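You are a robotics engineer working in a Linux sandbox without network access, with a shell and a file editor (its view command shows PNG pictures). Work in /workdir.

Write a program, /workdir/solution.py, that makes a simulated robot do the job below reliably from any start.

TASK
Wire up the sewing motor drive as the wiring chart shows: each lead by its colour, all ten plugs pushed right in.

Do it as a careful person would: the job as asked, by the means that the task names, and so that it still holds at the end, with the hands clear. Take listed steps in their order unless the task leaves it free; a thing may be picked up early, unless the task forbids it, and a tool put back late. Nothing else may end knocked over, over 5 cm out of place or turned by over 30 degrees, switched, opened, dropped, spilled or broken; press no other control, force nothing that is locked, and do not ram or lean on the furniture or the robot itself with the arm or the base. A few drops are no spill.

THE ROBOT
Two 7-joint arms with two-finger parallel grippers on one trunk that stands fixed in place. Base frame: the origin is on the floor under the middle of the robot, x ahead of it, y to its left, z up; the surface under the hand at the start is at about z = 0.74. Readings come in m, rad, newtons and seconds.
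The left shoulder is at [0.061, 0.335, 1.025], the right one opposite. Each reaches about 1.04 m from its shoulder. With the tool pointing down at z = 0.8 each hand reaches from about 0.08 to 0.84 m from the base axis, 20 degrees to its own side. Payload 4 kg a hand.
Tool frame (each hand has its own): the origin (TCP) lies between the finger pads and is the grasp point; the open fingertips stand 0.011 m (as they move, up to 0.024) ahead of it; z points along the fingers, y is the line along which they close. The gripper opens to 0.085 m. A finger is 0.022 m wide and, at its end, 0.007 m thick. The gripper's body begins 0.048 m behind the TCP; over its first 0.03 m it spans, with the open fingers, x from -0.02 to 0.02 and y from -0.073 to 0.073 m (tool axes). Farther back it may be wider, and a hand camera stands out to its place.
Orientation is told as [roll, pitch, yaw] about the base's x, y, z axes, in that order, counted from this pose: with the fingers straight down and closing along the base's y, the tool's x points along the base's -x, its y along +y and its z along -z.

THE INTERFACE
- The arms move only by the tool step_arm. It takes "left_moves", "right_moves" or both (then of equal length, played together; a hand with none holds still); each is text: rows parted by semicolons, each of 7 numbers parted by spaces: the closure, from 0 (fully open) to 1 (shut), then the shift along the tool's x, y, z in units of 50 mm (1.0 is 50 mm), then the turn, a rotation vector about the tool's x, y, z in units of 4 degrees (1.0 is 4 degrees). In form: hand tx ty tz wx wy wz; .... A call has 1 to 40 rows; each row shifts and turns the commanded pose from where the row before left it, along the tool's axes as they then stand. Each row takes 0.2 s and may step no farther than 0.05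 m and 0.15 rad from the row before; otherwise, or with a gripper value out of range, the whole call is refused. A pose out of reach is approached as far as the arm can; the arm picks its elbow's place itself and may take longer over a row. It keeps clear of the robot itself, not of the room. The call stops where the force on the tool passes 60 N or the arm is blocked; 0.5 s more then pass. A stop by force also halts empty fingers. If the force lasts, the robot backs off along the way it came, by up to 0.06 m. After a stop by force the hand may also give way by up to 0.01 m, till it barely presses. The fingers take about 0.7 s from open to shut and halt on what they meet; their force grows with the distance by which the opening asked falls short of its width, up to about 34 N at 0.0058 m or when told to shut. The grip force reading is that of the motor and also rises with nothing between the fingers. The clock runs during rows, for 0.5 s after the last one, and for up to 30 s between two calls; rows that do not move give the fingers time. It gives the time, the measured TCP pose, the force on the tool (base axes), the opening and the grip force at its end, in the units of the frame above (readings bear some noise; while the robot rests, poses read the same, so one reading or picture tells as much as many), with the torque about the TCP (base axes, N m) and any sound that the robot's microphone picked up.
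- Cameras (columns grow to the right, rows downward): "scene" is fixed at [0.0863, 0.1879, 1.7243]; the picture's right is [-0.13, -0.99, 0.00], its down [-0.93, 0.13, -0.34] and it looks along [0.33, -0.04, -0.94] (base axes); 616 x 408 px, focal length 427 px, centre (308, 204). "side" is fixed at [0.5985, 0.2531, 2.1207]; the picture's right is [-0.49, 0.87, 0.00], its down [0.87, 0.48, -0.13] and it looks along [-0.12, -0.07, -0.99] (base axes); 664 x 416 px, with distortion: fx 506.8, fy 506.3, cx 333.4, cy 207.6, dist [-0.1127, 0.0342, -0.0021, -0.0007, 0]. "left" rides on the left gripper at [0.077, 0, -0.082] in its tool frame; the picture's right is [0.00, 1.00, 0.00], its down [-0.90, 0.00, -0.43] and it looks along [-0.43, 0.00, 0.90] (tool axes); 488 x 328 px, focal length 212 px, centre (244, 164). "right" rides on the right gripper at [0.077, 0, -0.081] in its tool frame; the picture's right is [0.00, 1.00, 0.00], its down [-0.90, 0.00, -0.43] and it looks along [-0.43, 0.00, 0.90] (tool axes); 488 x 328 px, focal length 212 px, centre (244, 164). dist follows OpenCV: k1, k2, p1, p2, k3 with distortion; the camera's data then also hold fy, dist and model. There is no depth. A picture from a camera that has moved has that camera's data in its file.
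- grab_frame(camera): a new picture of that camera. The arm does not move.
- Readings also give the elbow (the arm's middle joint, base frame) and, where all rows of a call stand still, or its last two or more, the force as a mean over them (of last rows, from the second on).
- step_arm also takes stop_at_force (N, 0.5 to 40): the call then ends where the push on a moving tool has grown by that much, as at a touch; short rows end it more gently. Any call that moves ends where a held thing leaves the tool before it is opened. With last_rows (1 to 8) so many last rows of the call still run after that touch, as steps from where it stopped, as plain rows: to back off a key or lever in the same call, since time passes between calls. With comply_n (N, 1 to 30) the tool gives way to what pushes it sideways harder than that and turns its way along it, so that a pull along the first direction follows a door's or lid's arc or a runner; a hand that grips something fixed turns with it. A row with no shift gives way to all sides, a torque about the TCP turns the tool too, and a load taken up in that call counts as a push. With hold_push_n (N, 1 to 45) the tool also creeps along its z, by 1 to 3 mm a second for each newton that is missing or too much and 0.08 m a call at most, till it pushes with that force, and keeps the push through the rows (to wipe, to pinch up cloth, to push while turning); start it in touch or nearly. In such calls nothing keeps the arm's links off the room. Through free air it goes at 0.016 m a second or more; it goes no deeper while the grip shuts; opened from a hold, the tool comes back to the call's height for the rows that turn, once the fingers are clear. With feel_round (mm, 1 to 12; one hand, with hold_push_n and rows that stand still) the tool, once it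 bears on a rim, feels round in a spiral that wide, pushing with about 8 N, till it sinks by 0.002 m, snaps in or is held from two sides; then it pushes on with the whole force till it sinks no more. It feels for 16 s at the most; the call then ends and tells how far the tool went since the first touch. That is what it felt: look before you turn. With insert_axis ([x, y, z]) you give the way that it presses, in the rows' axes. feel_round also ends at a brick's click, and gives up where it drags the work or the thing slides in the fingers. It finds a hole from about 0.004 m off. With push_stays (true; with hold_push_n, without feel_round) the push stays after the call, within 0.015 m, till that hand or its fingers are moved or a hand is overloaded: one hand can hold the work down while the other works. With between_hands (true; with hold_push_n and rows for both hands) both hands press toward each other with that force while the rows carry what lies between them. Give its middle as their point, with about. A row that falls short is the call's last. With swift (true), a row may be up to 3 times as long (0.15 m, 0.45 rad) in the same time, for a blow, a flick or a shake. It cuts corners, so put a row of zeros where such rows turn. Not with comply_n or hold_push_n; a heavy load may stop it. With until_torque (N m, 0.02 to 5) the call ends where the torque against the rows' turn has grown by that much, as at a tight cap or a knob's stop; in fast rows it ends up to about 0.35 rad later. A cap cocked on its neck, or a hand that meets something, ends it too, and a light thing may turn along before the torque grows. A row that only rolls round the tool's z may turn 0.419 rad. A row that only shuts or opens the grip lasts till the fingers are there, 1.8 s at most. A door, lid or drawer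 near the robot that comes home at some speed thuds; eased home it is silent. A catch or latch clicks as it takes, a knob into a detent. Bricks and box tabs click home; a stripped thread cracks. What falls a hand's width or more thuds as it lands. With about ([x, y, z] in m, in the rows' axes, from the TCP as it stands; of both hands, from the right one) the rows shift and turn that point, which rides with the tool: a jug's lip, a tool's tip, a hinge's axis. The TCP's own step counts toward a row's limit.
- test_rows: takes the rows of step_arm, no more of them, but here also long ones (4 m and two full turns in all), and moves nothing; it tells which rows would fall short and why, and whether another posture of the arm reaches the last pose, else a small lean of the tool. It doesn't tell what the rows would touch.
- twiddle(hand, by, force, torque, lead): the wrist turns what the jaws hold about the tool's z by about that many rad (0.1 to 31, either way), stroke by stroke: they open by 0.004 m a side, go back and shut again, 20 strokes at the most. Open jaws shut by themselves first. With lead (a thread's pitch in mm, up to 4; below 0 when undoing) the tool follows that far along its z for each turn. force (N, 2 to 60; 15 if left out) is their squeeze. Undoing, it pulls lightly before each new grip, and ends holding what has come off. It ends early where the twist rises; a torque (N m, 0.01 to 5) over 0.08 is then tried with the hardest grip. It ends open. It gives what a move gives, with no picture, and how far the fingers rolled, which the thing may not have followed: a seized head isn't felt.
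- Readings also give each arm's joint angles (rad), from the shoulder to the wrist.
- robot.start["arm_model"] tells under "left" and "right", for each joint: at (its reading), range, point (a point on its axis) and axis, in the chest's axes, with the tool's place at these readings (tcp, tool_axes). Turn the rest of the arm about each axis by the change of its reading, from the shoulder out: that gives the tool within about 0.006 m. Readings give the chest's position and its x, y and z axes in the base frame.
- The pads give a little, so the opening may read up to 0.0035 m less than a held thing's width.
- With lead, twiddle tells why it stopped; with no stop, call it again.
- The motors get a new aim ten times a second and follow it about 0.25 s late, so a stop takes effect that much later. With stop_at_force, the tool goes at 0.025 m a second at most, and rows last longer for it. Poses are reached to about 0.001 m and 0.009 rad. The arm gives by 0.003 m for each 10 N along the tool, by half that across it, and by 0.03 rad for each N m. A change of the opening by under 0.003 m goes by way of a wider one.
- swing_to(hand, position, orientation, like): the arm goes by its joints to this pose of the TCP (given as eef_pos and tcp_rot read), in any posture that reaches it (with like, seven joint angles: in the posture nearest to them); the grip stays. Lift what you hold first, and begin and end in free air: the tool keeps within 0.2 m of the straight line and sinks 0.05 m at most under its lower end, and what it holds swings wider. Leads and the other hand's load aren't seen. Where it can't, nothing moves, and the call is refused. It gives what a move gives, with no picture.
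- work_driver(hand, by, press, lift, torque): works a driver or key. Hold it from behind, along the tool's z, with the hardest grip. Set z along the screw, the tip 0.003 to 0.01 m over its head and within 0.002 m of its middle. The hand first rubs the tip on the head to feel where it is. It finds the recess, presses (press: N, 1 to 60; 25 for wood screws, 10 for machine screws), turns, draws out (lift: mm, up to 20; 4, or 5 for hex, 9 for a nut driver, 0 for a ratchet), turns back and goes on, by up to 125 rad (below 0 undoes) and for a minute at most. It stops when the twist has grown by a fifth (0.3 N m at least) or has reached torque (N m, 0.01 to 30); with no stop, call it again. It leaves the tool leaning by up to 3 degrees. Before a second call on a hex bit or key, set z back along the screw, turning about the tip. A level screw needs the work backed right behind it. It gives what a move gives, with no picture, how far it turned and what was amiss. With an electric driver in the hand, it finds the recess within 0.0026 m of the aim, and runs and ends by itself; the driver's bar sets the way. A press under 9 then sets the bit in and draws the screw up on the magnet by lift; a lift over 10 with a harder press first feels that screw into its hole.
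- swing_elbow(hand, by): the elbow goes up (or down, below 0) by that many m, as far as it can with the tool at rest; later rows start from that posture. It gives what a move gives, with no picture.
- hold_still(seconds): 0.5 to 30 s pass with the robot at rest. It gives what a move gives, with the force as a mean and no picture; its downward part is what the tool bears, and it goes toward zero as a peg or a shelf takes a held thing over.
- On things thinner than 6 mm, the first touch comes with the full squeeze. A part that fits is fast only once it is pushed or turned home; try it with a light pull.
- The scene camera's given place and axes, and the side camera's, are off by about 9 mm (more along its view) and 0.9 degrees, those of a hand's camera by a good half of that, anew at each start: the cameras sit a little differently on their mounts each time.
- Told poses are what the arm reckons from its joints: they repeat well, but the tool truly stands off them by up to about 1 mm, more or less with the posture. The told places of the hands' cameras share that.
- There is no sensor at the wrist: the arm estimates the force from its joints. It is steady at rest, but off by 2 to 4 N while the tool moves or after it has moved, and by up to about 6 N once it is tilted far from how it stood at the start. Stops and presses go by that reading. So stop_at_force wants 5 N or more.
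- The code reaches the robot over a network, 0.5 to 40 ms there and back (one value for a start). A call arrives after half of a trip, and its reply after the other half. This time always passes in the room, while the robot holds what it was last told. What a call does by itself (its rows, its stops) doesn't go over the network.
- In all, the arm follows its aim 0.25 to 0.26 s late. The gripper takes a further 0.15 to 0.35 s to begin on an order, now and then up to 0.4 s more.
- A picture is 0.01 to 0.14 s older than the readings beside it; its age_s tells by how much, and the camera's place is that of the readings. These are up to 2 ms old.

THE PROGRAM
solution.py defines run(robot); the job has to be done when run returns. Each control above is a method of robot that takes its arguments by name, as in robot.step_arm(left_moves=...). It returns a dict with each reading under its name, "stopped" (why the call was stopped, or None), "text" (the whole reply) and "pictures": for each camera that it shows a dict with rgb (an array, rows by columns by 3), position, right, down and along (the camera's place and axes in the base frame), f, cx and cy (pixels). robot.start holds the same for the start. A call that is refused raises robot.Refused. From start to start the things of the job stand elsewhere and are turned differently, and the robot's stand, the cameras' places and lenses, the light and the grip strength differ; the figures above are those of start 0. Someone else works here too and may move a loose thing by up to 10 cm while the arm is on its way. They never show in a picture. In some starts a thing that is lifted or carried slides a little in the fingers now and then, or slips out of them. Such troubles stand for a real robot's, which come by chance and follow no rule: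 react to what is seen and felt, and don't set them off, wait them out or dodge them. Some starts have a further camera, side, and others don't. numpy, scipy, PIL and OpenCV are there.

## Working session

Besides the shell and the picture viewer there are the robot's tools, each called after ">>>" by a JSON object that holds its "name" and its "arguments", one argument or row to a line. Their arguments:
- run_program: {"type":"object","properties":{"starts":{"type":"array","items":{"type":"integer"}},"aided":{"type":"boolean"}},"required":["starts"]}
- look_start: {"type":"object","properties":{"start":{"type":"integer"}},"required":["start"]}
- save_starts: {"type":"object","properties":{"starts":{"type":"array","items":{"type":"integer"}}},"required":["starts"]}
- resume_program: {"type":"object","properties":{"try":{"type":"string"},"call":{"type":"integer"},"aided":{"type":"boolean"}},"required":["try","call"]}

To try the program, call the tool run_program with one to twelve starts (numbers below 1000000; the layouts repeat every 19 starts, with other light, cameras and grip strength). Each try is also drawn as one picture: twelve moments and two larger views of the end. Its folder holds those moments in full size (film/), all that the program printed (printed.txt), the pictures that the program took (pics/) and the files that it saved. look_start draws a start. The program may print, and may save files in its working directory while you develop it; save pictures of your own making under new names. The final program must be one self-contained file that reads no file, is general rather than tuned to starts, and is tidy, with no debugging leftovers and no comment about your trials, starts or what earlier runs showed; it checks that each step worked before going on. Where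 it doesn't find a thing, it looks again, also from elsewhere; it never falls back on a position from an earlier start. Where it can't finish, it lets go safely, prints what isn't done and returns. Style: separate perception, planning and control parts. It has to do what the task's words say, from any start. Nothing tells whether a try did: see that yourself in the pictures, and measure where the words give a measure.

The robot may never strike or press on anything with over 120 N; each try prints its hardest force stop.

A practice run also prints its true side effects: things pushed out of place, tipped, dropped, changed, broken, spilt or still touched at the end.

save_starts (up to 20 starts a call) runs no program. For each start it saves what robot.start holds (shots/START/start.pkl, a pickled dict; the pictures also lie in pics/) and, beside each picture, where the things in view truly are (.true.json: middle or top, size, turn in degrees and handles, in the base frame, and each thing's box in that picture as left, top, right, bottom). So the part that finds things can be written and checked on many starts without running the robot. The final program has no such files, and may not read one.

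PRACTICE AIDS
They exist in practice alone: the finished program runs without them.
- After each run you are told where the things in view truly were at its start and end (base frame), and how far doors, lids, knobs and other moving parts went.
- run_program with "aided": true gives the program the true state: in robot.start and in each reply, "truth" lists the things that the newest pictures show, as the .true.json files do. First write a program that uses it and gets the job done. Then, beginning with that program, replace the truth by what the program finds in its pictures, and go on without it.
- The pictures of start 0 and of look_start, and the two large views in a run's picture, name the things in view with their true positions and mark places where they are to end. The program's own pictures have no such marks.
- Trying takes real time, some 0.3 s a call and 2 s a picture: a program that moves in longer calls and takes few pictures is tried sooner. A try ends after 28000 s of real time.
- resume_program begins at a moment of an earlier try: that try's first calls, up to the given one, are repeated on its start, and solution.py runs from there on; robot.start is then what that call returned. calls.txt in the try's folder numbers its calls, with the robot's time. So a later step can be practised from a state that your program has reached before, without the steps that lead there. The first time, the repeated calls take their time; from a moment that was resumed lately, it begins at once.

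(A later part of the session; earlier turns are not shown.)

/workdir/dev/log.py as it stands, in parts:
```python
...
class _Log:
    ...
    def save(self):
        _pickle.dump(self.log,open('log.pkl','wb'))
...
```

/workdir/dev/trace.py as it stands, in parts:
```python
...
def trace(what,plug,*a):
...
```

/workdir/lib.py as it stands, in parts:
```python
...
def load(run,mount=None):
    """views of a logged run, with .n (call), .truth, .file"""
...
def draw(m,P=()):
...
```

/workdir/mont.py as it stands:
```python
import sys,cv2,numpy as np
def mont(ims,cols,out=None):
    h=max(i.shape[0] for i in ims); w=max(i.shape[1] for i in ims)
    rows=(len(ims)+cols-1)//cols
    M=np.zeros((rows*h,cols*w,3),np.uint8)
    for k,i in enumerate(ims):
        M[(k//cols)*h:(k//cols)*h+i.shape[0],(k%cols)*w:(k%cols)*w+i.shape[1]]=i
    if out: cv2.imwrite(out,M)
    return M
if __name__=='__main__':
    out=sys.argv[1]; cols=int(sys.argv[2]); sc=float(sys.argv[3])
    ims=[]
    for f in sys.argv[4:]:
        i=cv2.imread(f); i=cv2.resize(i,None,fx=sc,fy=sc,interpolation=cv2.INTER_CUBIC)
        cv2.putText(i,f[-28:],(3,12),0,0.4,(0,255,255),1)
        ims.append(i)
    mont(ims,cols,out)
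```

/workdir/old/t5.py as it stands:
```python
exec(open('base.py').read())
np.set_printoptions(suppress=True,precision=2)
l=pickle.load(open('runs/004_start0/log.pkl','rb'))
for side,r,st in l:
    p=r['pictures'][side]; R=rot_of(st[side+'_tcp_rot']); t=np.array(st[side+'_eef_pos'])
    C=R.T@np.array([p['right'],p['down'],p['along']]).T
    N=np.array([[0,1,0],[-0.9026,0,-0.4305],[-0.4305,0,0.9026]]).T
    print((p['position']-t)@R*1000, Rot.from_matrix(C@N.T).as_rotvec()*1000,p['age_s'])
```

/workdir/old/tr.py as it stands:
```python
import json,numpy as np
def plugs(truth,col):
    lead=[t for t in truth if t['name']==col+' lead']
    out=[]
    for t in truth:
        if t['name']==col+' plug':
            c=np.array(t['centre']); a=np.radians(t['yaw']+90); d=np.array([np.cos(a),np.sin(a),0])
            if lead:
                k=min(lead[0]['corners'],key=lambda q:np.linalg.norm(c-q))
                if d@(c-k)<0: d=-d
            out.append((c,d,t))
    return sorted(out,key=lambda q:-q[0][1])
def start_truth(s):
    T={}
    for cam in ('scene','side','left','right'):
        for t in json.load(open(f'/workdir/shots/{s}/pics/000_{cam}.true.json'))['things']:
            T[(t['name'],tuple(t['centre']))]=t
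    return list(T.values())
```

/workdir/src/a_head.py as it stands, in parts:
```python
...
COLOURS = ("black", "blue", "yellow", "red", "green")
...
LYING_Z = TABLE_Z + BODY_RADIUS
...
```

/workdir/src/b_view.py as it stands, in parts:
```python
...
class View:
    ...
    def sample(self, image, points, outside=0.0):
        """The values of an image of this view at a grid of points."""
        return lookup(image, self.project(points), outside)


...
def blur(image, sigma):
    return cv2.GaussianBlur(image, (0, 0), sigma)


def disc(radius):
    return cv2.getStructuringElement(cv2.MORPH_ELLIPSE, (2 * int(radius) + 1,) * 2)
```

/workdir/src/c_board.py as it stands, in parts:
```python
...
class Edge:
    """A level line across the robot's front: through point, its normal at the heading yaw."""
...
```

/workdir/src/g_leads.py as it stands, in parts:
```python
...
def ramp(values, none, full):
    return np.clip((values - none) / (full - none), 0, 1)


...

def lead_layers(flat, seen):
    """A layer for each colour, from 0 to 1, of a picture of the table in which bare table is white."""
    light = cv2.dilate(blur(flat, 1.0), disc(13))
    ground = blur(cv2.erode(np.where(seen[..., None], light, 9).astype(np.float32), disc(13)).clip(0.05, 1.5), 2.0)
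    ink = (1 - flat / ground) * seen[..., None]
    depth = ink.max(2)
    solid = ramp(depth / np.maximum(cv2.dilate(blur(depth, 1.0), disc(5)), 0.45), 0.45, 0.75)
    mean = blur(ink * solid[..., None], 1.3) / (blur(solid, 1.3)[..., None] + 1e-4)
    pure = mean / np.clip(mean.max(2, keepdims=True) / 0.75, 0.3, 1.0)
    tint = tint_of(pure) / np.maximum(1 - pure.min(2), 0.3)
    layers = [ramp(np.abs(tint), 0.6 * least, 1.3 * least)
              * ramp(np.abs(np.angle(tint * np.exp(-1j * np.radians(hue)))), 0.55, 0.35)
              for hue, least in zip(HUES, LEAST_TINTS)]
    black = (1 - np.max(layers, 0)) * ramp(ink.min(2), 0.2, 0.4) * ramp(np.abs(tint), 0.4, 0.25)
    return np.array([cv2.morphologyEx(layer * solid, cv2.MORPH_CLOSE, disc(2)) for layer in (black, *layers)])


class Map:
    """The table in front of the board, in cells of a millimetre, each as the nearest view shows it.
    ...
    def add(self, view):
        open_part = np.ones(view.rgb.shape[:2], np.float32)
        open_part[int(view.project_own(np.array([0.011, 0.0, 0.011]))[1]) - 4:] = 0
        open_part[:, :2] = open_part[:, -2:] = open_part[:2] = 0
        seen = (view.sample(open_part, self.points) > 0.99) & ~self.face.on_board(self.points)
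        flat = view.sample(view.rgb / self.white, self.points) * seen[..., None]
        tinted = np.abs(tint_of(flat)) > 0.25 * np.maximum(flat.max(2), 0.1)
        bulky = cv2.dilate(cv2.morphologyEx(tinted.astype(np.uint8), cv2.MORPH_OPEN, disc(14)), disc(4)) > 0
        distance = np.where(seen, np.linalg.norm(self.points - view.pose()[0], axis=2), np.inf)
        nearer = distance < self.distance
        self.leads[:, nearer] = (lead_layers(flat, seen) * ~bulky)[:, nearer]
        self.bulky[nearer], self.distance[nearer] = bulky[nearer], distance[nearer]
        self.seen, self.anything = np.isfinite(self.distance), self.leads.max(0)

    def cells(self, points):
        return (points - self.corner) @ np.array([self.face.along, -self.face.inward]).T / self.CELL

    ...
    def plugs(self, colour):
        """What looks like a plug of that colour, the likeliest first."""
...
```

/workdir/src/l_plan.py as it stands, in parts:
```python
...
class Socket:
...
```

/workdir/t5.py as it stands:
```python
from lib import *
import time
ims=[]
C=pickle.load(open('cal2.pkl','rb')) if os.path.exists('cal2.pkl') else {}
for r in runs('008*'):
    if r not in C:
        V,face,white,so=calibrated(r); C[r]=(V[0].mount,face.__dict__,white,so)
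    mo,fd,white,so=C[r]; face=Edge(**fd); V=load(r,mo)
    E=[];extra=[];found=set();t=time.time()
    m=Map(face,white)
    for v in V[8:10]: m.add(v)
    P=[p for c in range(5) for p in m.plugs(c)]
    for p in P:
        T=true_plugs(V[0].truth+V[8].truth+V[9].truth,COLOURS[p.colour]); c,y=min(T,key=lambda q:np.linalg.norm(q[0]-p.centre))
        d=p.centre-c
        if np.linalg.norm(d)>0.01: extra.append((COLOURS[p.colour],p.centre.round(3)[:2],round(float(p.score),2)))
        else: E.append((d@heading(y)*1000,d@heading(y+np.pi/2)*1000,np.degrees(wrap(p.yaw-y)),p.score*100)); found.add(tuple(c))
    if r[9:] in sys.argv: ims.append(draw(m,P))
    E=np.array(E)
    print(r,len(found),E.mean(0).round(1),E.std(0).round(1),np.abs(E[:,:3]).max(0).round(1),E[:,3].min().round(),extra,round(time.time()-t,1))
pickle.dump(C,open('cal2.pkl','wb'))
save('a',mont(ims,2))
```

```bash
cd /workdir; cut -c1-170 runs/009_start5/trace.txt
```

```text
[22 36.2] overview blue (5, array([ 0.465, -0.064]), -83, 0.99)
[24 40.3]   close score 0.99 [ 2.5 -0.1  0.5] None
[24 40.3]   shift r6.5 o24 yaw-84 t0 l20 gap-0.5 cost0.89 out0.039 al-0.123 -> r6.5 o24 yaw-84 t0 l20 gap3.0 cost0.89 out0.098 al-0.223
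[37 60.1] overview black (1, array([0.408, 0.224]), -77, 0.75)
[39 63.2]   close score 0.71 [ 4.1 -3.   0.5] r6.5 o25 yaw89 t8 l0 gap0.0 cost5.90 out0.095 al0.176
[39 63.2]   shift r6.5 o24 yaw89 t0 l0 gap4.0 cost0.60 out0.095 al0.188 -> r6.5 o24 yaw89 t0 l0 gap3.0 cost0.60 out0.095 al0.218
[52 86.3] overview black (1, array([0.41 , 0.261]), 90, 0.95)
[54 90.3]   close score 0.98 [2.  0.9 0.5] r6.5 o25 yaw90 t8 l0 gap0.0 cost0.00 out0.096 al0.205
[60 97.8]   lifted w12.8 tip [-25.1   0.   23. ] ('true', array([-2. ,  0.3, 19.7]), 90)
[62 101.9]   before w12.8 tip [-25.1   0.   23. ] ('true', array([-1.4,  0.2, 19.6]), 90)
[64 105.7]   pushed depth-pin 0.1 F [-3.1, -1.5, 0.2] True 
[67 108.3]   seated (array([-13.8,  -0.9,   0.4]), 90)
[71 111.8] overview black (3, array([0.421, 0.038]), 103, 0.79)
[73 114.8]   close score 0.77 [ 2.2  1.5 -0.5] r6.5 o25 yaw-76 t8 l0 gap0.0 cost3.01 out0.082 al-0.016
[73 114.8]   shift r6.5 o24 yaw-76 t0 l0 gap4.0 cost0.63 out0.081 al-0.019 -> r6.5 o24 yaw-76 t0 l0 gap3.0 cost0.63 out0.171 al0.090
[86 133.0] overview black (3, array([0.333, 0.139]), -66, 0.97)
[88 136.3]   close score 0.89 [ 2.9  1.7 -0.5] r6.5 o25 yaw-67 t8 l0 gap0.0 cost0.00 out0.172 al0.091
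[94 143.3]   lifted w12.8 tip [-25.2  -0.   22.9] ('true', array([-1.5, -0.6, 19.4]), 90)
[96 146.8]   before w12.8 tip [-25.2  -0.   22.9] ('true', array([-1.9,  0.9, 19.4]), 90)
[98 150.7]   pushed depth-pin 0.7 F [-1.0, -0.6, -0.1] True 
[101 154.1]   seated (array([-13.4,  -0.2,   0.2]), 90)
[105 158.3] overview blue (2, array([0.39 , 0.326]), 107, 0.97)
[107 162.6]   close score 0.96 [ 1.6  1.  -0.5] r6.5 o20 yaw104 t8 l0 gap0.0 cost2.31 out0.114 al0.270
[107 162.6]   shift r6.5 o20 yaw104 t0 l0 gap-0.5 cost0.28 out0.113 al0.266 -> r6.5 o20 yaw104 t0 l0 gap3.0 cost0.28 out0.103 al0.336
[110 168.1] The grip failed: 20.1 mm wide, 12.2 mm off.
[116 176.6] overview blue (2, array([0.392, 0.324]), 105, 0.99)
[118 180.8]   close score 0.97 [ 0.2  0.3 -0.5] r6.5 o20 yaw105 t8 l0 gap0.0 cost1.17 out0.114 al0.268
[118 180.8]   shift r2.0 o15 yaw95 t0 l0 gap-0.5 cost0.56 out0.108 al0.238 -> r2.0 o15 yaw95 t0 l0 gap3.0 cost0.56 out0.098 al0.308
[131 201.2] overview blue (5, array([0.411, 0.025]), -99, 0.99)
[133 205.3]   close score 0.99 [ 0.9  0.5 -0.5] r6.5 o25 yaw-99 t8 l0 gap0.0 cost0.75 out0.093 al-0.024
[139 212.8]   lifted w12.8 tip [-25.   0.  23.] ('true', array([-2.3, -0.2, 19.3]), 90)
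[141 217.1]   before w12.8 tip [-25.   0.  23.] ('true', array([-2.5,  0.9, 19.6]), 90)
[143 220.9]   pushed depth-pin -0.4 F [-1.5, 0.0, 0.7] True 
[146 223.5]   seated (array([-13.2,   0.1,   0.2]), 90)
[150 227.3] overview blue (2, array([0.409, 0.405]), 75, 0.98)
[152 230.0]   close score 0.98 [ 1.2  1.1 -0.5] r6.5 o25 yaw75 t8 l0 gap0.0 cost0.00 out0.100 al0.348
[158 237.7]   lifted w12.8 tip [-25.4   0.   23.4] ('true', array([-3.1,  0.6, 19.5]), 90)
[160 241.5]   before w12.8 tip [-25.4   0.   23.4] ('true', array([-2.8,  1.1, 19.7]), 93)
[162 245.3]   pushed depth-pin -0.3 F [-1.9, 0.7, 0.6] True 
[165 248.1]   seated (array([-13.6,  -0.7,   0.3]), 91)
[169 251.7] overview yellow (4, array([0.392, 0.158]), 87, 0.99)
[171 254.7]   close score 0.99 [ 3.   0.9 -0.5] r6.5 o25 yaw87 t8 l0 gap0.0 cost0.00 out0.112 al0.103
[177 262.6]   lifted w12.8 tip [-24.9   0.   23. ] ('true', array([-0.9, -0.4, 19.8]), 90)
[179 266.7]   before w12.8 tip [-24.9   0.   23. ] ('true', array([-1. ,  0.7, 19.9]), 90)
[181 270.7]   pushed depth-pin 1.1 F [-2.7, -0.8, 0.0] True 
[184 273.5]   seated (array([-13.3,  -0.3,   0.2]), 90)
[188 277.9] overview yellow (8, array([ 0.38 , -0.149]), -80, 0.98)
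[190 281.0]   close score 0.97 [ 2.3 -0.3 -0.5] r6.5 o25 yaw-80 t8 l0 gap0.0 cost1.50 out0.125 al-0.197
[190 281.0]   shift r6.5 o24 yaw-80 t0 l0 gap4.0 cost0.53 out0.124 al-0.201 -> r6.5 o24 yaw-80 t0 l0 gap3.0 cost0.53 out0.095 al-0.151
[203 300.2] overview yellow (8, array([ 0.408, -0.1  ]), -67, 0.99)
[205 303.9]   close score 0.96 [ 1.9 -0.  -0.5] r6.5 o25 yaw-69 t8 l0 gap0.0 cost7.13 out0.097 al-0.148
[205 303.9]   shift r2.0 o15 yaw-61 t0 l0 gap-0.5 cost0.68 out0.119 al-0.103 -> r2.0 o15 yaw-61 t0 l0 gap3.0 cost0.68 out0.140 al-0.043
[218 322.9] overview yellow (8, array([ 0.39 , -0.039]), -61, 0.99)
[220 326.2]   close score 0.96 [ 2.1 -0.2 -0.5] r6.5 o25 yaw-62 t8 l0 gap0.0 cost4.18 out0.115 al-0.087
[220 326.2]   shift r6.5 o24 yaw-62 t0 l0 gap4.0 cost0.61 out0.109 al-0.098 -> r6.5 o24 yaw-62 t0 l0 gap3.0 cost0.61 out0.089 al-0.148
[233 344.4] overview yellow (8, array([ 0.41, -0.09]), -58, 0.99)
[235 347.3]   close score 0.96 [ 1.8  0.6 -0.5] r6.5 o25 yaw-58 t8 l0 gap0.0 cost5.71 out0.095 al-0.137
[235 347.3]   shift r2.0 o15 yaw-52 t0 l0 gap-0.5 cost0.62 out0.118 al-0.105 -> r2.0 o15 yaw-52 t0 l0 gap3.0 cost0.62 out0.118 al-0.045
[248 365.2] overview yellow (8, array([ 0.413, -0.028]), -48, 0.99)
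[250 368.4]   close score 0.98 [ 1.3  0.  -0.5] r6.5 o25 yaw-50 t8 l0 gap0.0 cost5.35 out0.095 al-0.077
[250 368.4]   shift r2.0 o15 yaw-42 t0 l0 gap-0.5 cost0.62 out0.122 al-0.048 -> r2.0 o15 yaw-42 t0 l0 gap3.0 cost0.62 out0.152 al-0.088
[263 387.6] overview yellow (8, array([ 0.385, -0.07 ]), -44, 0.98)
[265 390.2]   close score 0.98 [ 2.6 -0.7 -1.5] r6.5 o25 yaw-45 t8 l0 gap0.0 cost1.76 out0.122 al-0.119
[265 390.2]   shift r6.5 o24 yaw-45 t0 l0 gap4.0 cost0.52 out0.119 al-0.122 -> r6.5 o24 yaw-45 t0 l0 gap3.0 cost0.52 out0.089 al-0.082
[278 409.1] overview yellow (8, array([ 0.414, -0.031]), -37, 0.99)
[280 412.3]   close score 0.98 [ 1.2 -0.3 -0.5] r6.5 o25 yaw-38 t8 l0 gap0.0 cost2.31 out0.094 al-0.080
[280 412.3]   shift r6.5 o24 yaw-38 t0 l0 gap4.0 cost0.53 out0.091 al-0.083 -> r6.5 o24 yaw-38 t0 l0 gap3.0 cost0.53 out0.121 al-0.133
[293 430.8] overview green (10, array([ 0.338, -0.004]), -99, 0.96)
[295 434.0]   close score 0.97 [-0.9  0.3 -0.5] r6.5 o25 yaw-100 t8 l0 gap0.0 cost2.02 out0.166 al-0.052
[295 434.0]   shift r6.5 o24 yaw-100 t0 l0 gap4.0 cost0.62 out0.166 al-0.056 -> r6.5 o24 yaw-100 t0 l0 gap3.0 cost0.62 out0.136 al-0.056
[308 453.4] overview green (10, array([ 0.367, -0.005]), -99, 0.98)
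[310 456.7]   close score 0.98 [-1.1 -0.3  0.5] r6.5 o25 yaw-99 t8 l0 gap0.0 cost0.00 out0.136 al-0.051
[316 465.0]   lifted w12.8 tip [-30.2   0.   23.3] ('true', array([-5.8, -0.5, 19.7]), 90)
[318 469.3]   before w12.8 tip [-30.2   0.   23.3] ('true', array([-6.3,  1.1, 19.7]), 93)
[320 474.0]   pushed depth-pin -0.6 F [-1.8, -1.2, -2.2] True 
[323 476.7]   seated (array([-10.5,   0.3,  -0.9]), 92)
[327 480.7] overview green (7, array([0.346, 0.143]), 88, 0.95)
[329 483.7]   close score 0.96 [-0.4  0.3 -0.5] r6.5 o20 yaw88 t8 l0 gap0.0 cost2.27 out0.160 al0.087
[329 483.7]   shift r6.5 o24 yaw88 t0 l0 gap4.0 cost0.63 out0.160 al0.091 -> r6.5 o24 yaw88 t0 l0 gap3.0 cost0.63 out0.119 al0.031
[342 502.4] overview green (7, array([0.383, 0.085]), 57, 0.92)
[344 504.6]   close score 0.96 [ 0.6  0.8 -0.5] r6.5 o25 yaw56 t8 l0 gap0.0 cost2.32 out0.126 al0.031
[344 504.6]   shift r6.5 o24 yaw56 t0 l0 gap4.0 cost0.63 out0.123 al0.034 -> r6.5 o24 yaw56 t0 l0 gap3.0 cost0.63 out0.093 al0.014
[357 527.9] overview green (7, array([0.431, 0.062]), 41, 0.96)
[359 529.7]   close score 0.98 [-0.9 -1.1 -0.5] r6.5 o25 yaw41 t8 l0 gap0.0 cost0.00 out0.077 al0.006
[365 536.7]   lifted w12.8 tip [-29.4  -0.   23.5] ('true', array([-4.3,  0.2, 20.3]), 88)
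[367 539.8]   before w12.8 tip [-29.4  -0.   23.5] ('true', array([-3.9,  0.7, 19.4]), 88)
[369 544.4]   pushed depth-pin 0.4 F [-2.5, -1.5, 0.3] True 
[372 547.0]   seated (array([-11. ,   0.4,  -0.1]), 89)
[376 551.1] overview red (9, array([ 0.266, -0.096]), -95, 0.97)
[378 555.1]   close score 0.98 [ 1.6  0.8 -0.5] r6.5 o25 yaw-94 t8 l0 gap0.0 cost0.00 out0.238 al-0.144
[384 563.2]   lifted w12.8 tip [-25.4   0.   22.9] ('true', array([-2.7,  0.6, 19.4]), 90)
[386 567.5]   before w12.8 tip [-25.4   0.   22.9] ('true', array([-3.9,  0.8, 20.4]), 90)
[388 571.6]   pushed depth-pin -0.6 F [-2.7, -0.6, 0.7] True 
[391 574.4]   seated (array([-12.6,   0.6,  -0.2]), 90)
[395 578.4] overview red (6, array([0.288, 0.164]), 105, 0.97)
[397 581.8]   close score 0.98 [ 2.   0.6 -0.5] None
[397 581.8]   shift r6.5 o24 yaw106 t0 l8 gap-0.5 cost0.14 out0.218 al0.112 -> r6.5 o24 yaw76 t0 l8 gap3.0 cost0.14 out0.178 al0.042
[410 601.4] overview red (6, array([0.325, 0.096]), 69, 0.98)
[412 605.0]   close score 0.98 [1.9 0.2 0.5] r6.5 o25 yaw68 t8 l0 gap0.0 cost0.00 out0.182 al0.040
[418 612.5]   lifted w12.8 tip [-25.5   0.   22.8] ('true', array([-2.5, -0. , 19.4]), 90)
[420 616.4]   before w12.8 tip [-25.5   0.   22.8] ('true', array([-1.7,  0.2, 19.8]), 90)
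[422 620.6]   pushed depth-pin 1.2 F [-1.1, -0.3, 0.9] True 
[425 623.3]   seated (array([-13.1,  -0.1,   0.1]), 90)
```

View /workdir/runs/009_start5/film.png

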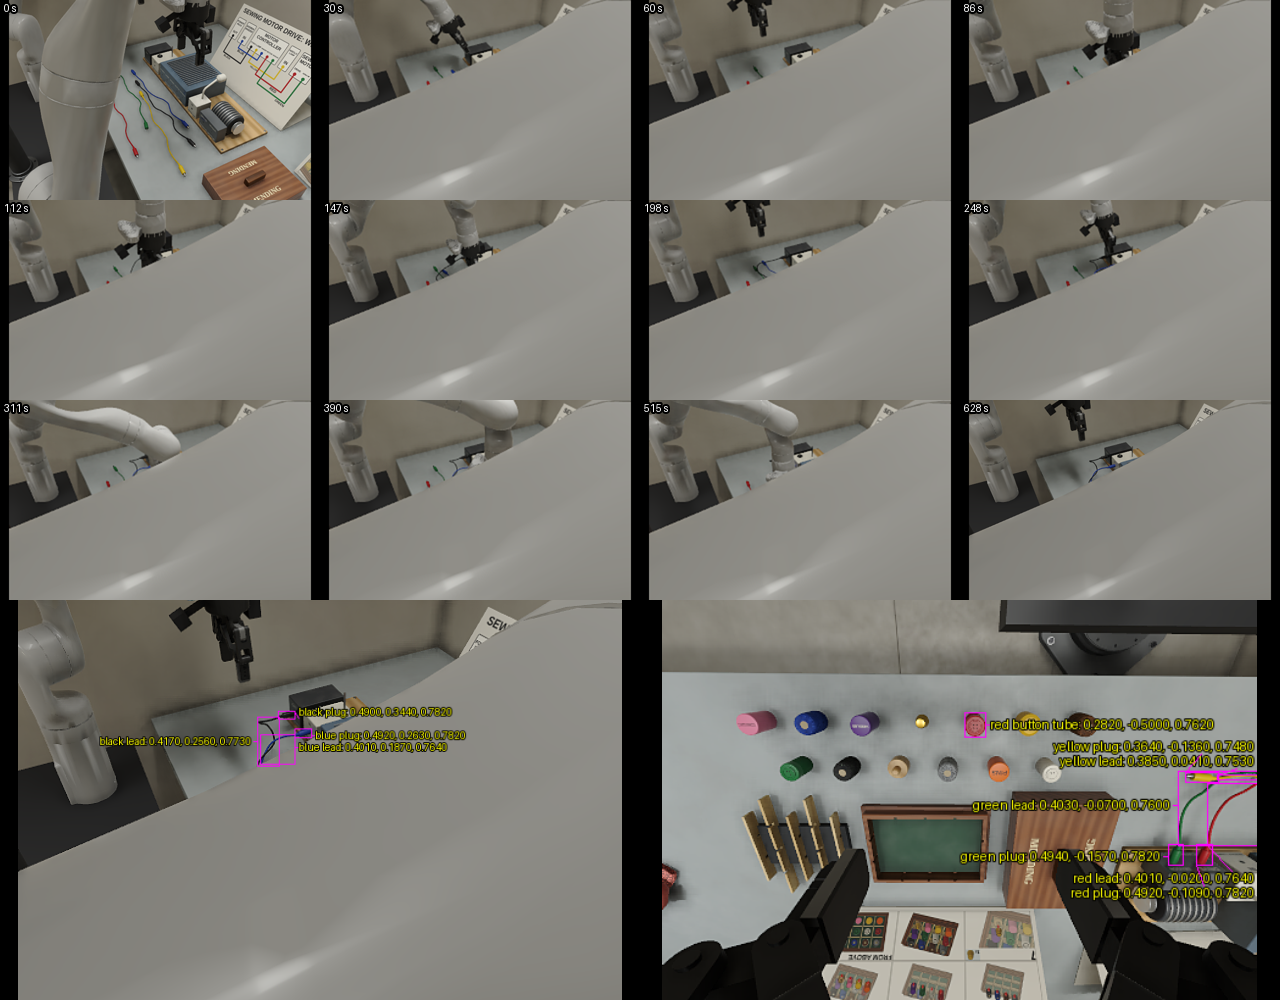

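```bash
cd /workdir && cat >> lib.py <<'EOF'
def session(run):
    c=pickle.load(open(f'/workdir/runs/{run}/cal.pkl','rb'))
    V=load(run,c['mount']); return {v.n:v for v in V},Edge(**c['face']),c['white'],[Socket(**s) for s in c['sockets']]
def map_at(S,*ns):
    V,face,white,_=S; m=Map(face,white)
    for n in ns: m.add(V[n])
    return m
def crop(m,im,centre,r=70):
    c=m.cells(centre); x=int(im.shape[1]-1-c[0]); y=int(c[1])
    return cv2.copyMakeBorder(im,r,r,r,r,cv2.BORDER_CONSTANT)[y:y+2*r,x:x+2*r]
def flat_of(m,v):
    return np.ascontiguousarray(np.clip(v.sample(v.rgb,m.points),0,255).astype(np.uint8)[:,::-1])
def closes(run):
    """(call, colour, centre) of the close looks"""
    import re
    out=[]
    for l in open(f'/workdir/runs/{run}/trace.txt'):
        q=re.match(r'\[(\d+) .*overview (\w+) \(\d+, array\(\[\s*(\S+)\s*,\s*(\S+)\s*\]',l)
        if q: out.append((int(q[1]),COLOURS.index(q[2]),np.array([float(q[3]),float(q[4]),LYING_Z])))
    return out
EOF
cat > t7.py <<'EOF'
from lib import *
run=sys.argv[1]; S=session(run); ims=[]
for n,c,p in closes(run):
    if len(sys.argv)>2 and str(n+2) not in sys.argv[2:]: continue
    if n+2 not in S[0]: continue
    m=map_at(S,n-2,n,n+2)
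    a=crop(m,flat_of(m,S[0][n+2]),p).copy(); cv2.putText(a,str(n+2),(2,10),0,0.35,(255,0,255),1)
    ims.append(np.vstack([a,crop(m,draw(m,m.plugs(c)[:2]),p)]))
save('a',mont(ims,9),1.4)
EOF
python3 t7.py 009_start5
```

```text
(no output)
```

View /workdir/view/a.png

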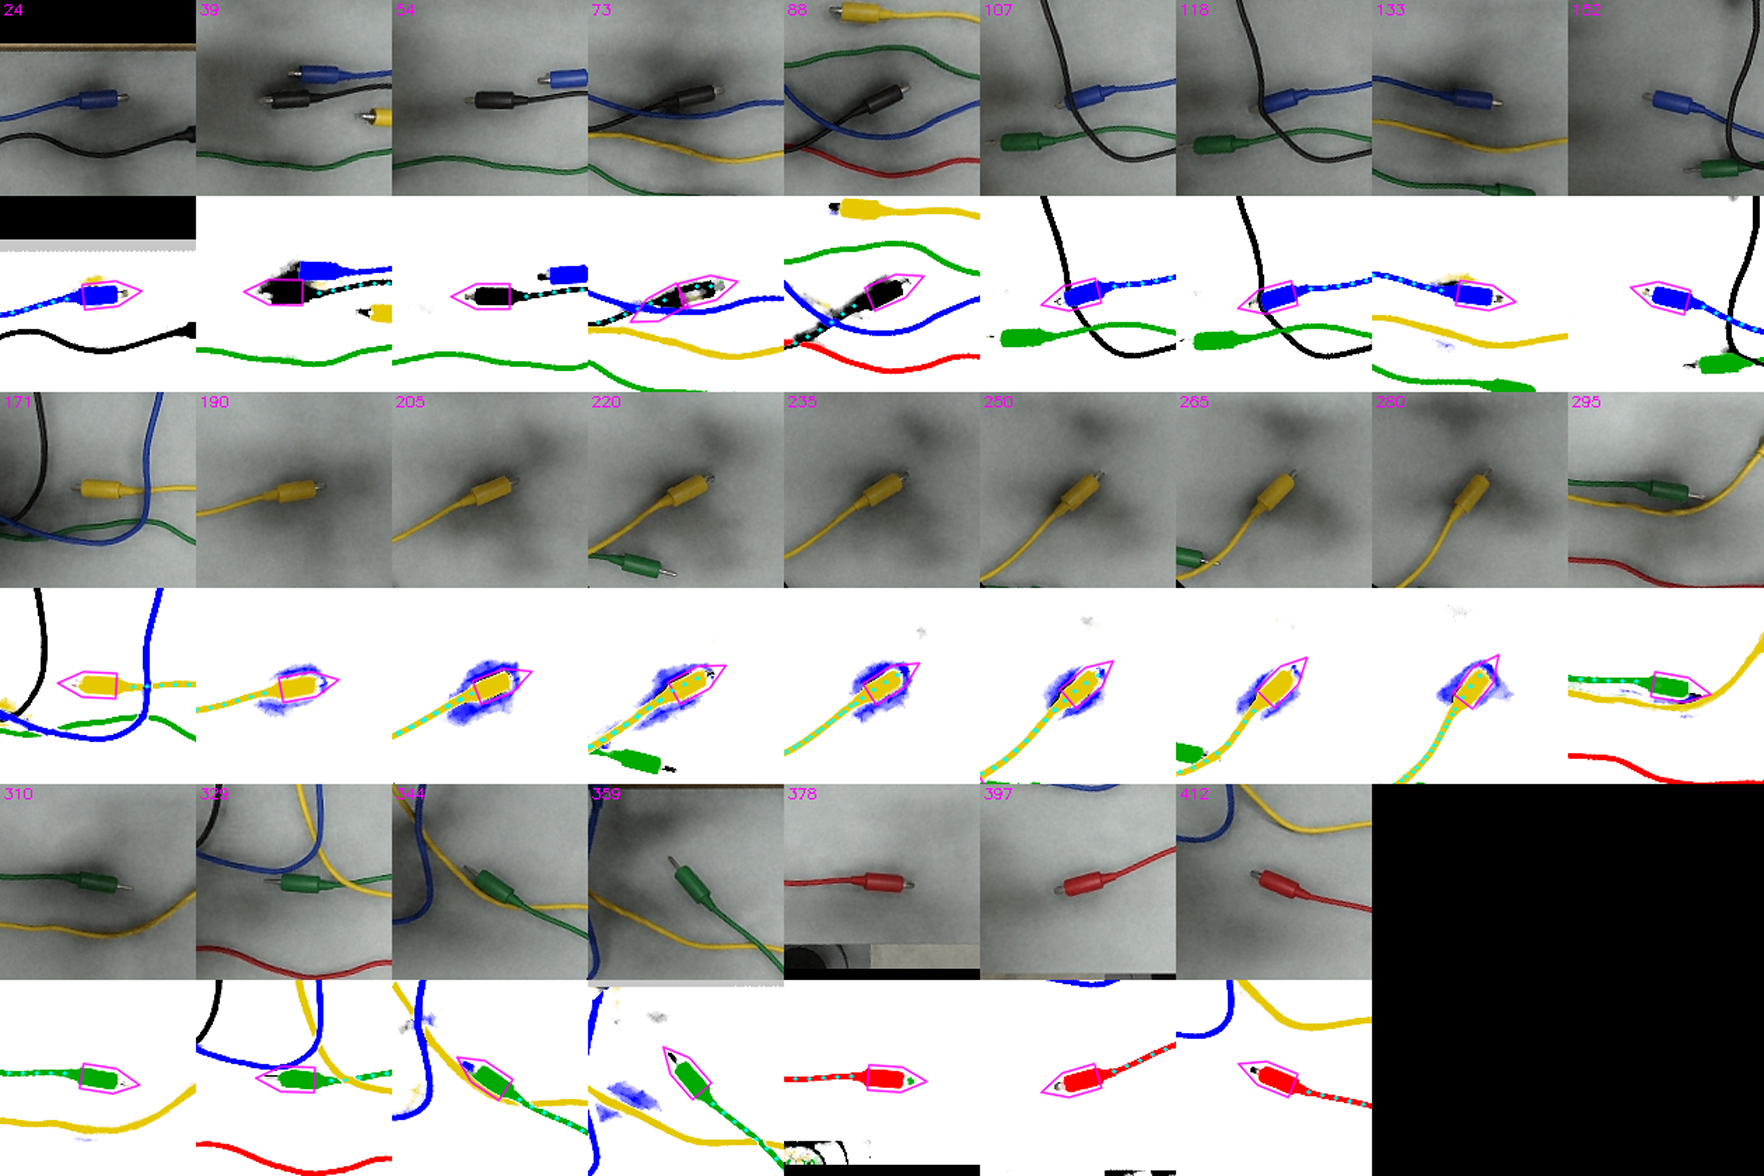

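```bash
cd /workdir && grep -v "lifted\|before\|pushed\|seated" runs/009_start10/trace.txt | cut -c1-150 | head -48; python3 - <<'EOF'
from lib import *
run='009_start10'; S=session(run); ims=[]
for n,c,p in closes(run)[:12]:
    m=map_at(S,n-2,n); ims.append(draw(m,m.plugs(c)[:2])[:260,130:800])
save('a',mont(ims,3),0.9)
EOF
```

```text
[22 35.9] overview blue (2, array([0.529, 0.251]), 82, 0.98)
[24 39.6]   close score 0.99 [1.6 0.4 0.5] None
[24 39.6]   shift r2.0 o15 yaw54 t26 l-8 gap-0.5 cost1.95 out0.034 al0.109 -> r2.0 o15 yaw84 t26 l-8 gap3.0 cost1.95 out0.054 al0.118
[37 59.7] overview blue (2, array([0.519, 0.259]), 75, 0.99)
[39 62.5]   close score 0.98 [ 0.8  0.4 -0.5] None
[39 62.5]   shift r6.5 o24 yaw75 t0 l-20 gap-0.5 cost0.43 out0.036 al0.201 -> r6.5 o24 yaw75 t0 l-20 gap3.0 cost0.43 out0.096 al0.221
[52 81.0] overview black (1, array([0.382, 0.095]), 165, 0.92)
[54 83.2]   close score 0.97 [ 2.9  0.5 -2.5] None
[54 83.2]   shift r2.0 o15 yaw-10 t0 l0 gap-0.5 cost0.74 out0.109 al0.036 -> r2.0 o15 yaw80 t0 l0 gap3.0 cost0.74 out0.088 al0.016
[67 103.9] overview blue (5, array([ 0.539, -0.086]), -72, 0.88)
[69 106.5]   close score 0.98 [ 2.1 -1.6 -0.5] None
[69 106.5]   shift r2.0 o15 yaw-59 t0 l8 gap-0.5 cost1.32 out0.051 al-0.029 -> r2.0 o15 yaw-89 t0 l8 gap3.0 cost1.32 out0.071 al-0.039
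[82 126.3] overview blue (5, array([ 0.539, -0.087]), -66, 0.88)
[84 129.1]   close score 0.95 [ 1.1 -1.4 -0.5] None
[84 129.1]   shift r2.0 o15 yaw-63 t0 l8 gap-0.5 cost1.08 out0.053 al-0.074 -> r2.0 o15 yaw-63 t0 l8 gap3.0 cost1.08 out0.133 al-0.114
[97 148.9] overview black (3, array([ 0.515, -0.179]), -99, 0.93)
[99 153.2]   close score 0.81 [ 4.7  1.2 -0.5] None
[99 153.2]   shift r6.5 o24 yaw77 t0 l-20 gap-0.5 cost0.35 out0.037 al-0.221 -> r6.5 o24 yaw77 t0 l-20 gap3.0 cost0.35 out0.097 al-0.231
[112 176.2] overview blue (2, array([0.484, 0.217]), 72, 0.99)
[114 179.1]   close score 0.99 [ 0.6  0.5 -0.5] r6.5 o25 yaw71 t8 l0 gap0.0 cost0.00 out0.070 al0.163
[131 201.3] overview blue (5, array([ 0.439, -0.091]), -88, 0.97)
[133 205.3]   close score 0.97 [ 2.3 -1.1 -0.5] r6.5 o20 yaw-88 t8 l0 gap0.0 cost4.85 out0.115 al-0.137
[133 205.3]   shift r2.0 o15 yaw-94 t0 l0 gap-0.5 cost0.62 out0.114 al-0.097 -> r2.0 o15 yaw-94 t0 l0 gap3.0 cost0.62 out0.094 al-0.037
[146 225.4] overview blue (5, array([ 0.465, -0.038]), -79, 0.99)
[148 229.2]   close score 0.99 [ 1.9 -1.2 -0.5] r6.5 o25 yaw-78 t8 l0 gap0.0 cost1.72 out0.089 al-0.085
[148 229.2]   shift r6.5 o24 yaw-78 t0 l0 gap4.0 cost0.52 out0.088 al-0.089 -> r6.5 o24 yaw-78 t0 l0 gap3.0 cost0.52 out0.098 al-0.039
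[161 248.9] overview blue (5, array([0.461, 0.003]), -67, 0.97)
[163 252.2]   close score 0.98 [ 2.4 -0.7  0.5] r6.5 o25 yaw-68 t8 l0 gap0.0 cost0.65 out0.094 al-0.044
[180 275.4] overview black (1, array([0.393, 0.03 ]), -117, 0.95)
[182 279.9]   lost 
[186 286.6] overview black (1, array([0.392, 0.029]), -116, 0.89)
[188 290.6]   lost 
[192 296.6] overview black (1, array([0.392, 0.029]), -120, 0.84)
[194 300.7]   lost 
[198 306.8] overview black (1, array([0.392, 0.029]), -117, 0.83)
[200 310.6]   lost 
[204 316.7] overview black (1, array([0.393, 0.031]), -117, 0.95)
[206 321.2]   lost 
[210 327.8] overview black (1, array([0.392, 0.029]), -122, 0.84)
[212 331.7]   lost 
[216 337.8] overview green (10, array([ 0.414, -0.073]), -70, 0.9)
[218 341.2]   close score 0.98 [-0.1 -1.5 -0.5] r6.5 o20 yaw-68 t8 l0 gap0.0 cost1.32 out0.140 al-0.119
[218 341.2]   shift r6.5 o20 yaw-68 t0 l0 gap-0.5 cost0.24 out0.136 al-0.130 -> r6.5 o20 yaw-68 t0 l0 gap3.0 cost0.24 out0.106 al-0.110
[231 360.6] overview green (10, array([ 0.442, -0.052]), -66, 0.97)
[233 363.2]   close score 0.98 [-0.3 -1.4 -0.5] r6.5 o25 yaw-67 t8 l0 gap0.0 cost0.60 out0.113 al-0.099
[250 385.6] overview green (7, array([0.384, 0.088]), 75, 0.95)
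[252 388.3]   close score 0.98 [-1.6  0.5 -0.5] r6.5 o20 yaw75 t8 l0 gap0.0 cost3.73 out0.171 al0.034
[252 388.3]   shift r6.5 o24 yaw75 t0 l0 gap4.0 cost0.72 out0.172 al0.030 -> r6.5 o24 yaw75 t0 l0 gap3.0 cost0.72 out0.122 al-0.030
```

View /workdir/view/a.png

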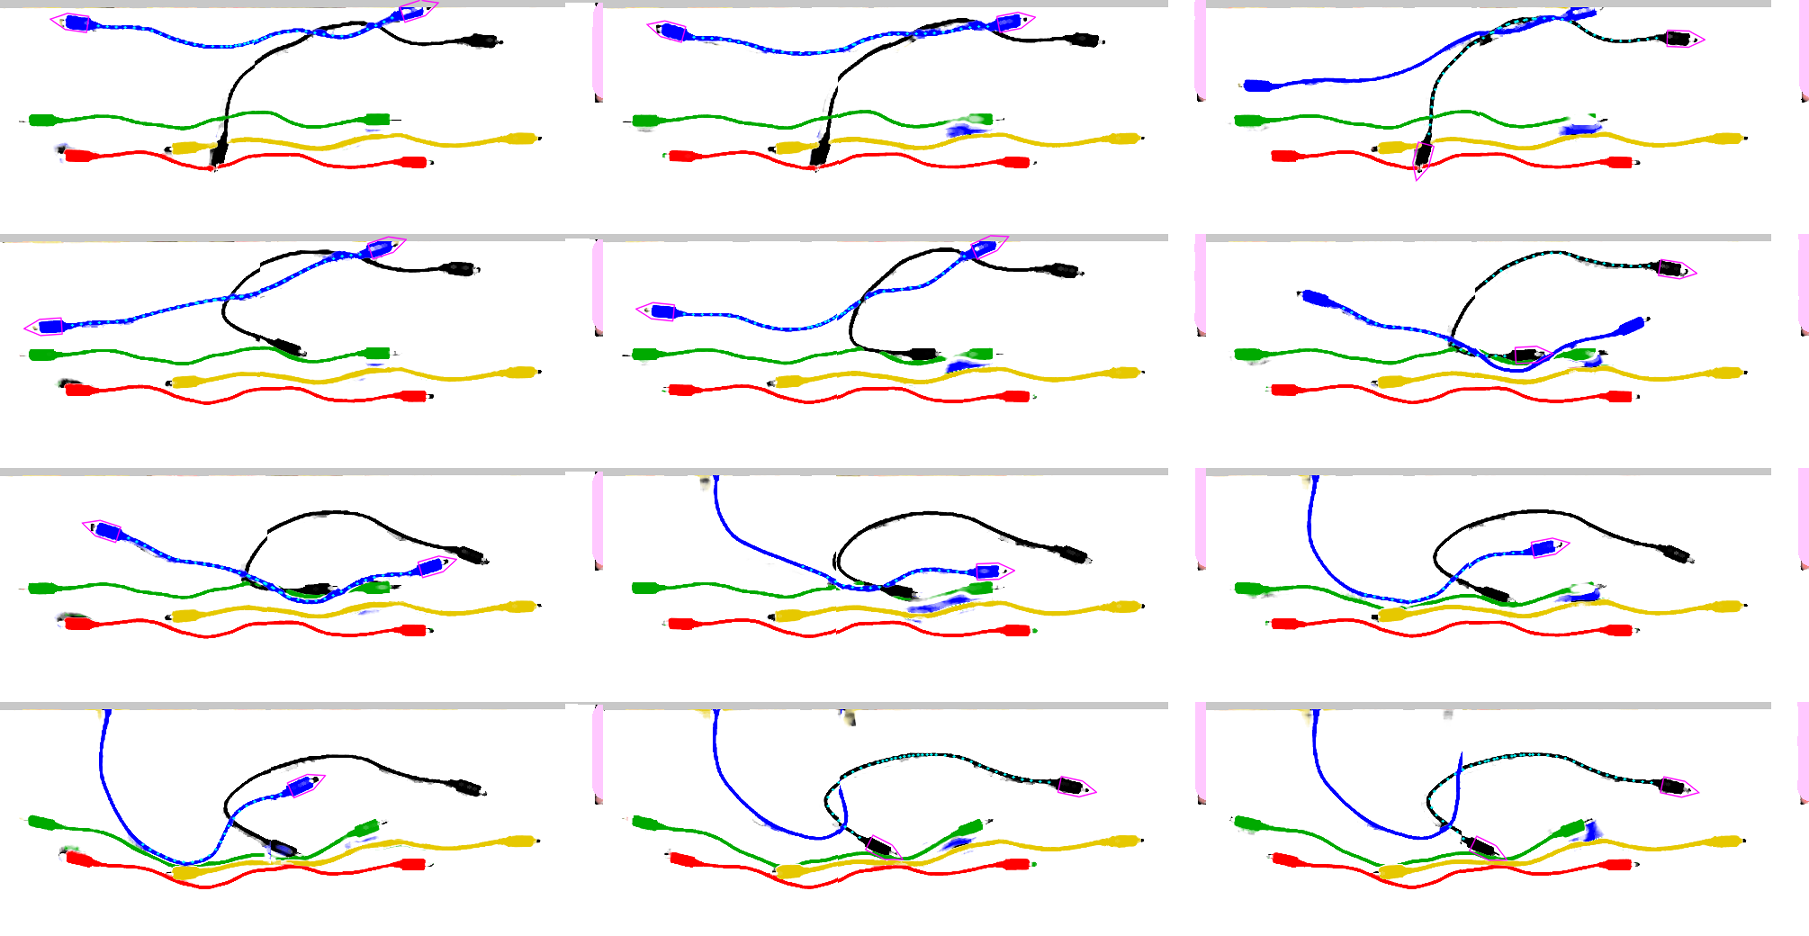

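```bash
cd /workdir && python3 - <<'EOF'
s=open('src/g_leads.py').read()
a=s.index('def lead_layers'); b=s.index('    mean = blur(ink')
s=s[:a]+'''def lead_layers(flat, seen):
    """A layer for each colour, from 0 to 1, of a picture of the table in which bare table is white.

    The light on the table is estimated anew from what looks bare, so that soft shadows drop out.
    """
    light = cv2.dilate(blur(flat.min(2), 1.0), disc(13))
    ground = blur(cv2.erode(np.where(seen, light, 9).astype(np.float32), disc(13)).clip(0.05, 1.5), 2.0)[..., None]
    for _ in range(4):
        ink = (1 - flat / ground) * seen[..., None]
        depth = ink.max(2)
        solid = ramp(depth / np.maximum(cv2.dilate(blur(depth, 1.0), disc(5)), 0.4), 0.45, 0.75)
        bare = np.dstack([flat, np.ones_like(depth)]) * (seen & (cv2.dilate(solid, disc(2)) < 0.7))[..., None]
        sums = blur(bare, 3.0) + 0.03 * blur(bare, 8.0) + 1e-5
        ground = np.maximum(sums[..., :3] / sums[..., 3:], 0.05)
'''+s[b:]
s=s.replace("self.leads[:, nearer] = (lead_layers(flat, seen) * ~bulky)[:, nearer]","self.leads[:, nearer] = lead_layers(flat, seen & ~bulky)[:, nearer]")
open('src/g_leads.py','w').write(s)
EOF
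cat > t7.py <<'EOF'
from lib import *
ims=[]
for arg in sys.argv[1:]:
    run,_,ns=arg.partition(':'); S=session(run); ns=ns.split(',') if ns else []
    for n,c,p in closes(run):
        if ns and str(n+2) not in ns: continue
        if n+2 not in S[0]: continue
        m=map_at(S,n-2,n,n+2); P=m.plugs(c)[:2]
        a=crop(m,flat_of(m,S[0][n+2]),p).copy(); cv2.putText(a,str(n+2)+' '+' '.join('%.2f'%q.score for q in P if np.linalg.norm(q.centre-p)<0.03),(2,10),0,0.35,(255,0,255),1)
        ims.append(np.vstack([a,crop(m,draw(m,P),p)]))
save('a',mont(ims,9),1.3)
EOF
python3 t7.py 009_start5:24,39,73,88,133,205,235,344,359 009_start10:99,133,148,182,188,194,218,252,163; python3 t5.py 10| cut -c1-200
```

```text
008_start10 9 [ 0.2  0.2  0.3 97.9] [1.  1.5 2.  1.4] [1.7 2.1 4.3] 94.0 [('blue', array([ 0.538, -0.111]), 0.71), ('blue', array([ 0.528, -0.075]), 0.53)] 0.8
008_start19 10 [-0.3  0.2  1.1 94.1] [0.5 2.2 1.  3.6] [0.9 2.9 3.1] 86.0 [] 0.7
008_start2 10 [ 0.2  0.3  0.9 97.3] [0.7 0.4 1.2 1.4] [1.4 1.  3. ] 94.0 [('blue', array([ 0.448, -0.041]), 0.55), ('blue', array([ 0.452, -0.064]), 0.5)] 0.7
008_start20 10 [ 0.8  0.2  0.7 97.9] [0.4 0.6 1.2 1.6] [1.5 1.  2.9] 94.0 [] 0.7
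008_start23 10 [-0.8 -0.1  1.2 97.7] [0.6 1.1 1.4 1.4] [1.8 1.5 4. ] 95.0 [('yellow', array([0.557, 0.007]), 0.51), ('red', array([0.551, 0.011]), 0.5)] 0.8
008_start28 10 [-0.3 -0.6  0.3 90.7] [0.9 0.6 1.6 7.4] [1.9 1.6 2.9] 71.0 [('black', array([0.53 , 0.106]), 0.55), ('blue', array([ 0.51, -0.04]), 0.63), ('blue', array([ 0.474, -0.093]), 0.51)] 0.8
008_start3 10 [-0.   0.2  1.4 95.9] [1.3 0.5 1.6 2.1] [2.7 1.5 3.3] 91.0 [('green', array([0.447, 0.019]), 0.52)] 0.9
008_start30 10 [-0.6  0.5  0.5 89.9] [0.4 1.1 1.2 9.6] [1.1 2.8 2. ] 67.0 [('blue', array([ 0.481, -0.088]), 0.54), ('blue', array([ 0.475, -0.03 ]), 0.5)] 0.8
008_start5 10 [ 0.2  0.1  1.  98.5] [0.7 0.7 1.1 0.6] [1.4 1.3 2.9] 97.0 [] 0.8
008_start6 10 [-0.3  0.1  1.6 94.7] [1.1 0.5 1.3 4.2] [2.7 0.9 4.1] 83.0 [('green', array([0.402, 0.069]), 0.53), ('green', array([0.407, 0.032]), 0.52)] 0.8
008_start7 10 [ 0.3  0.3  1.3 97.2] [1.  1.  1.6 2.9] [2.1 1.9 3.6] 89.0 [] 0.7
008_start8 10 [-0.1  0.4  1.  98. ] [0.8 1.  0.9 0.9] [1.9 1.7 2.5] 97.0 [('green', array([0.453, 0.021]), 0.51)] 0.7
```

```bash
cd /workdir && python3 t7.py 009_start5:24,39,73,88,133,205,235,344,359 009_start10:99,133,148,182,188,194,218,252,163
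```

```text
(no output)
```

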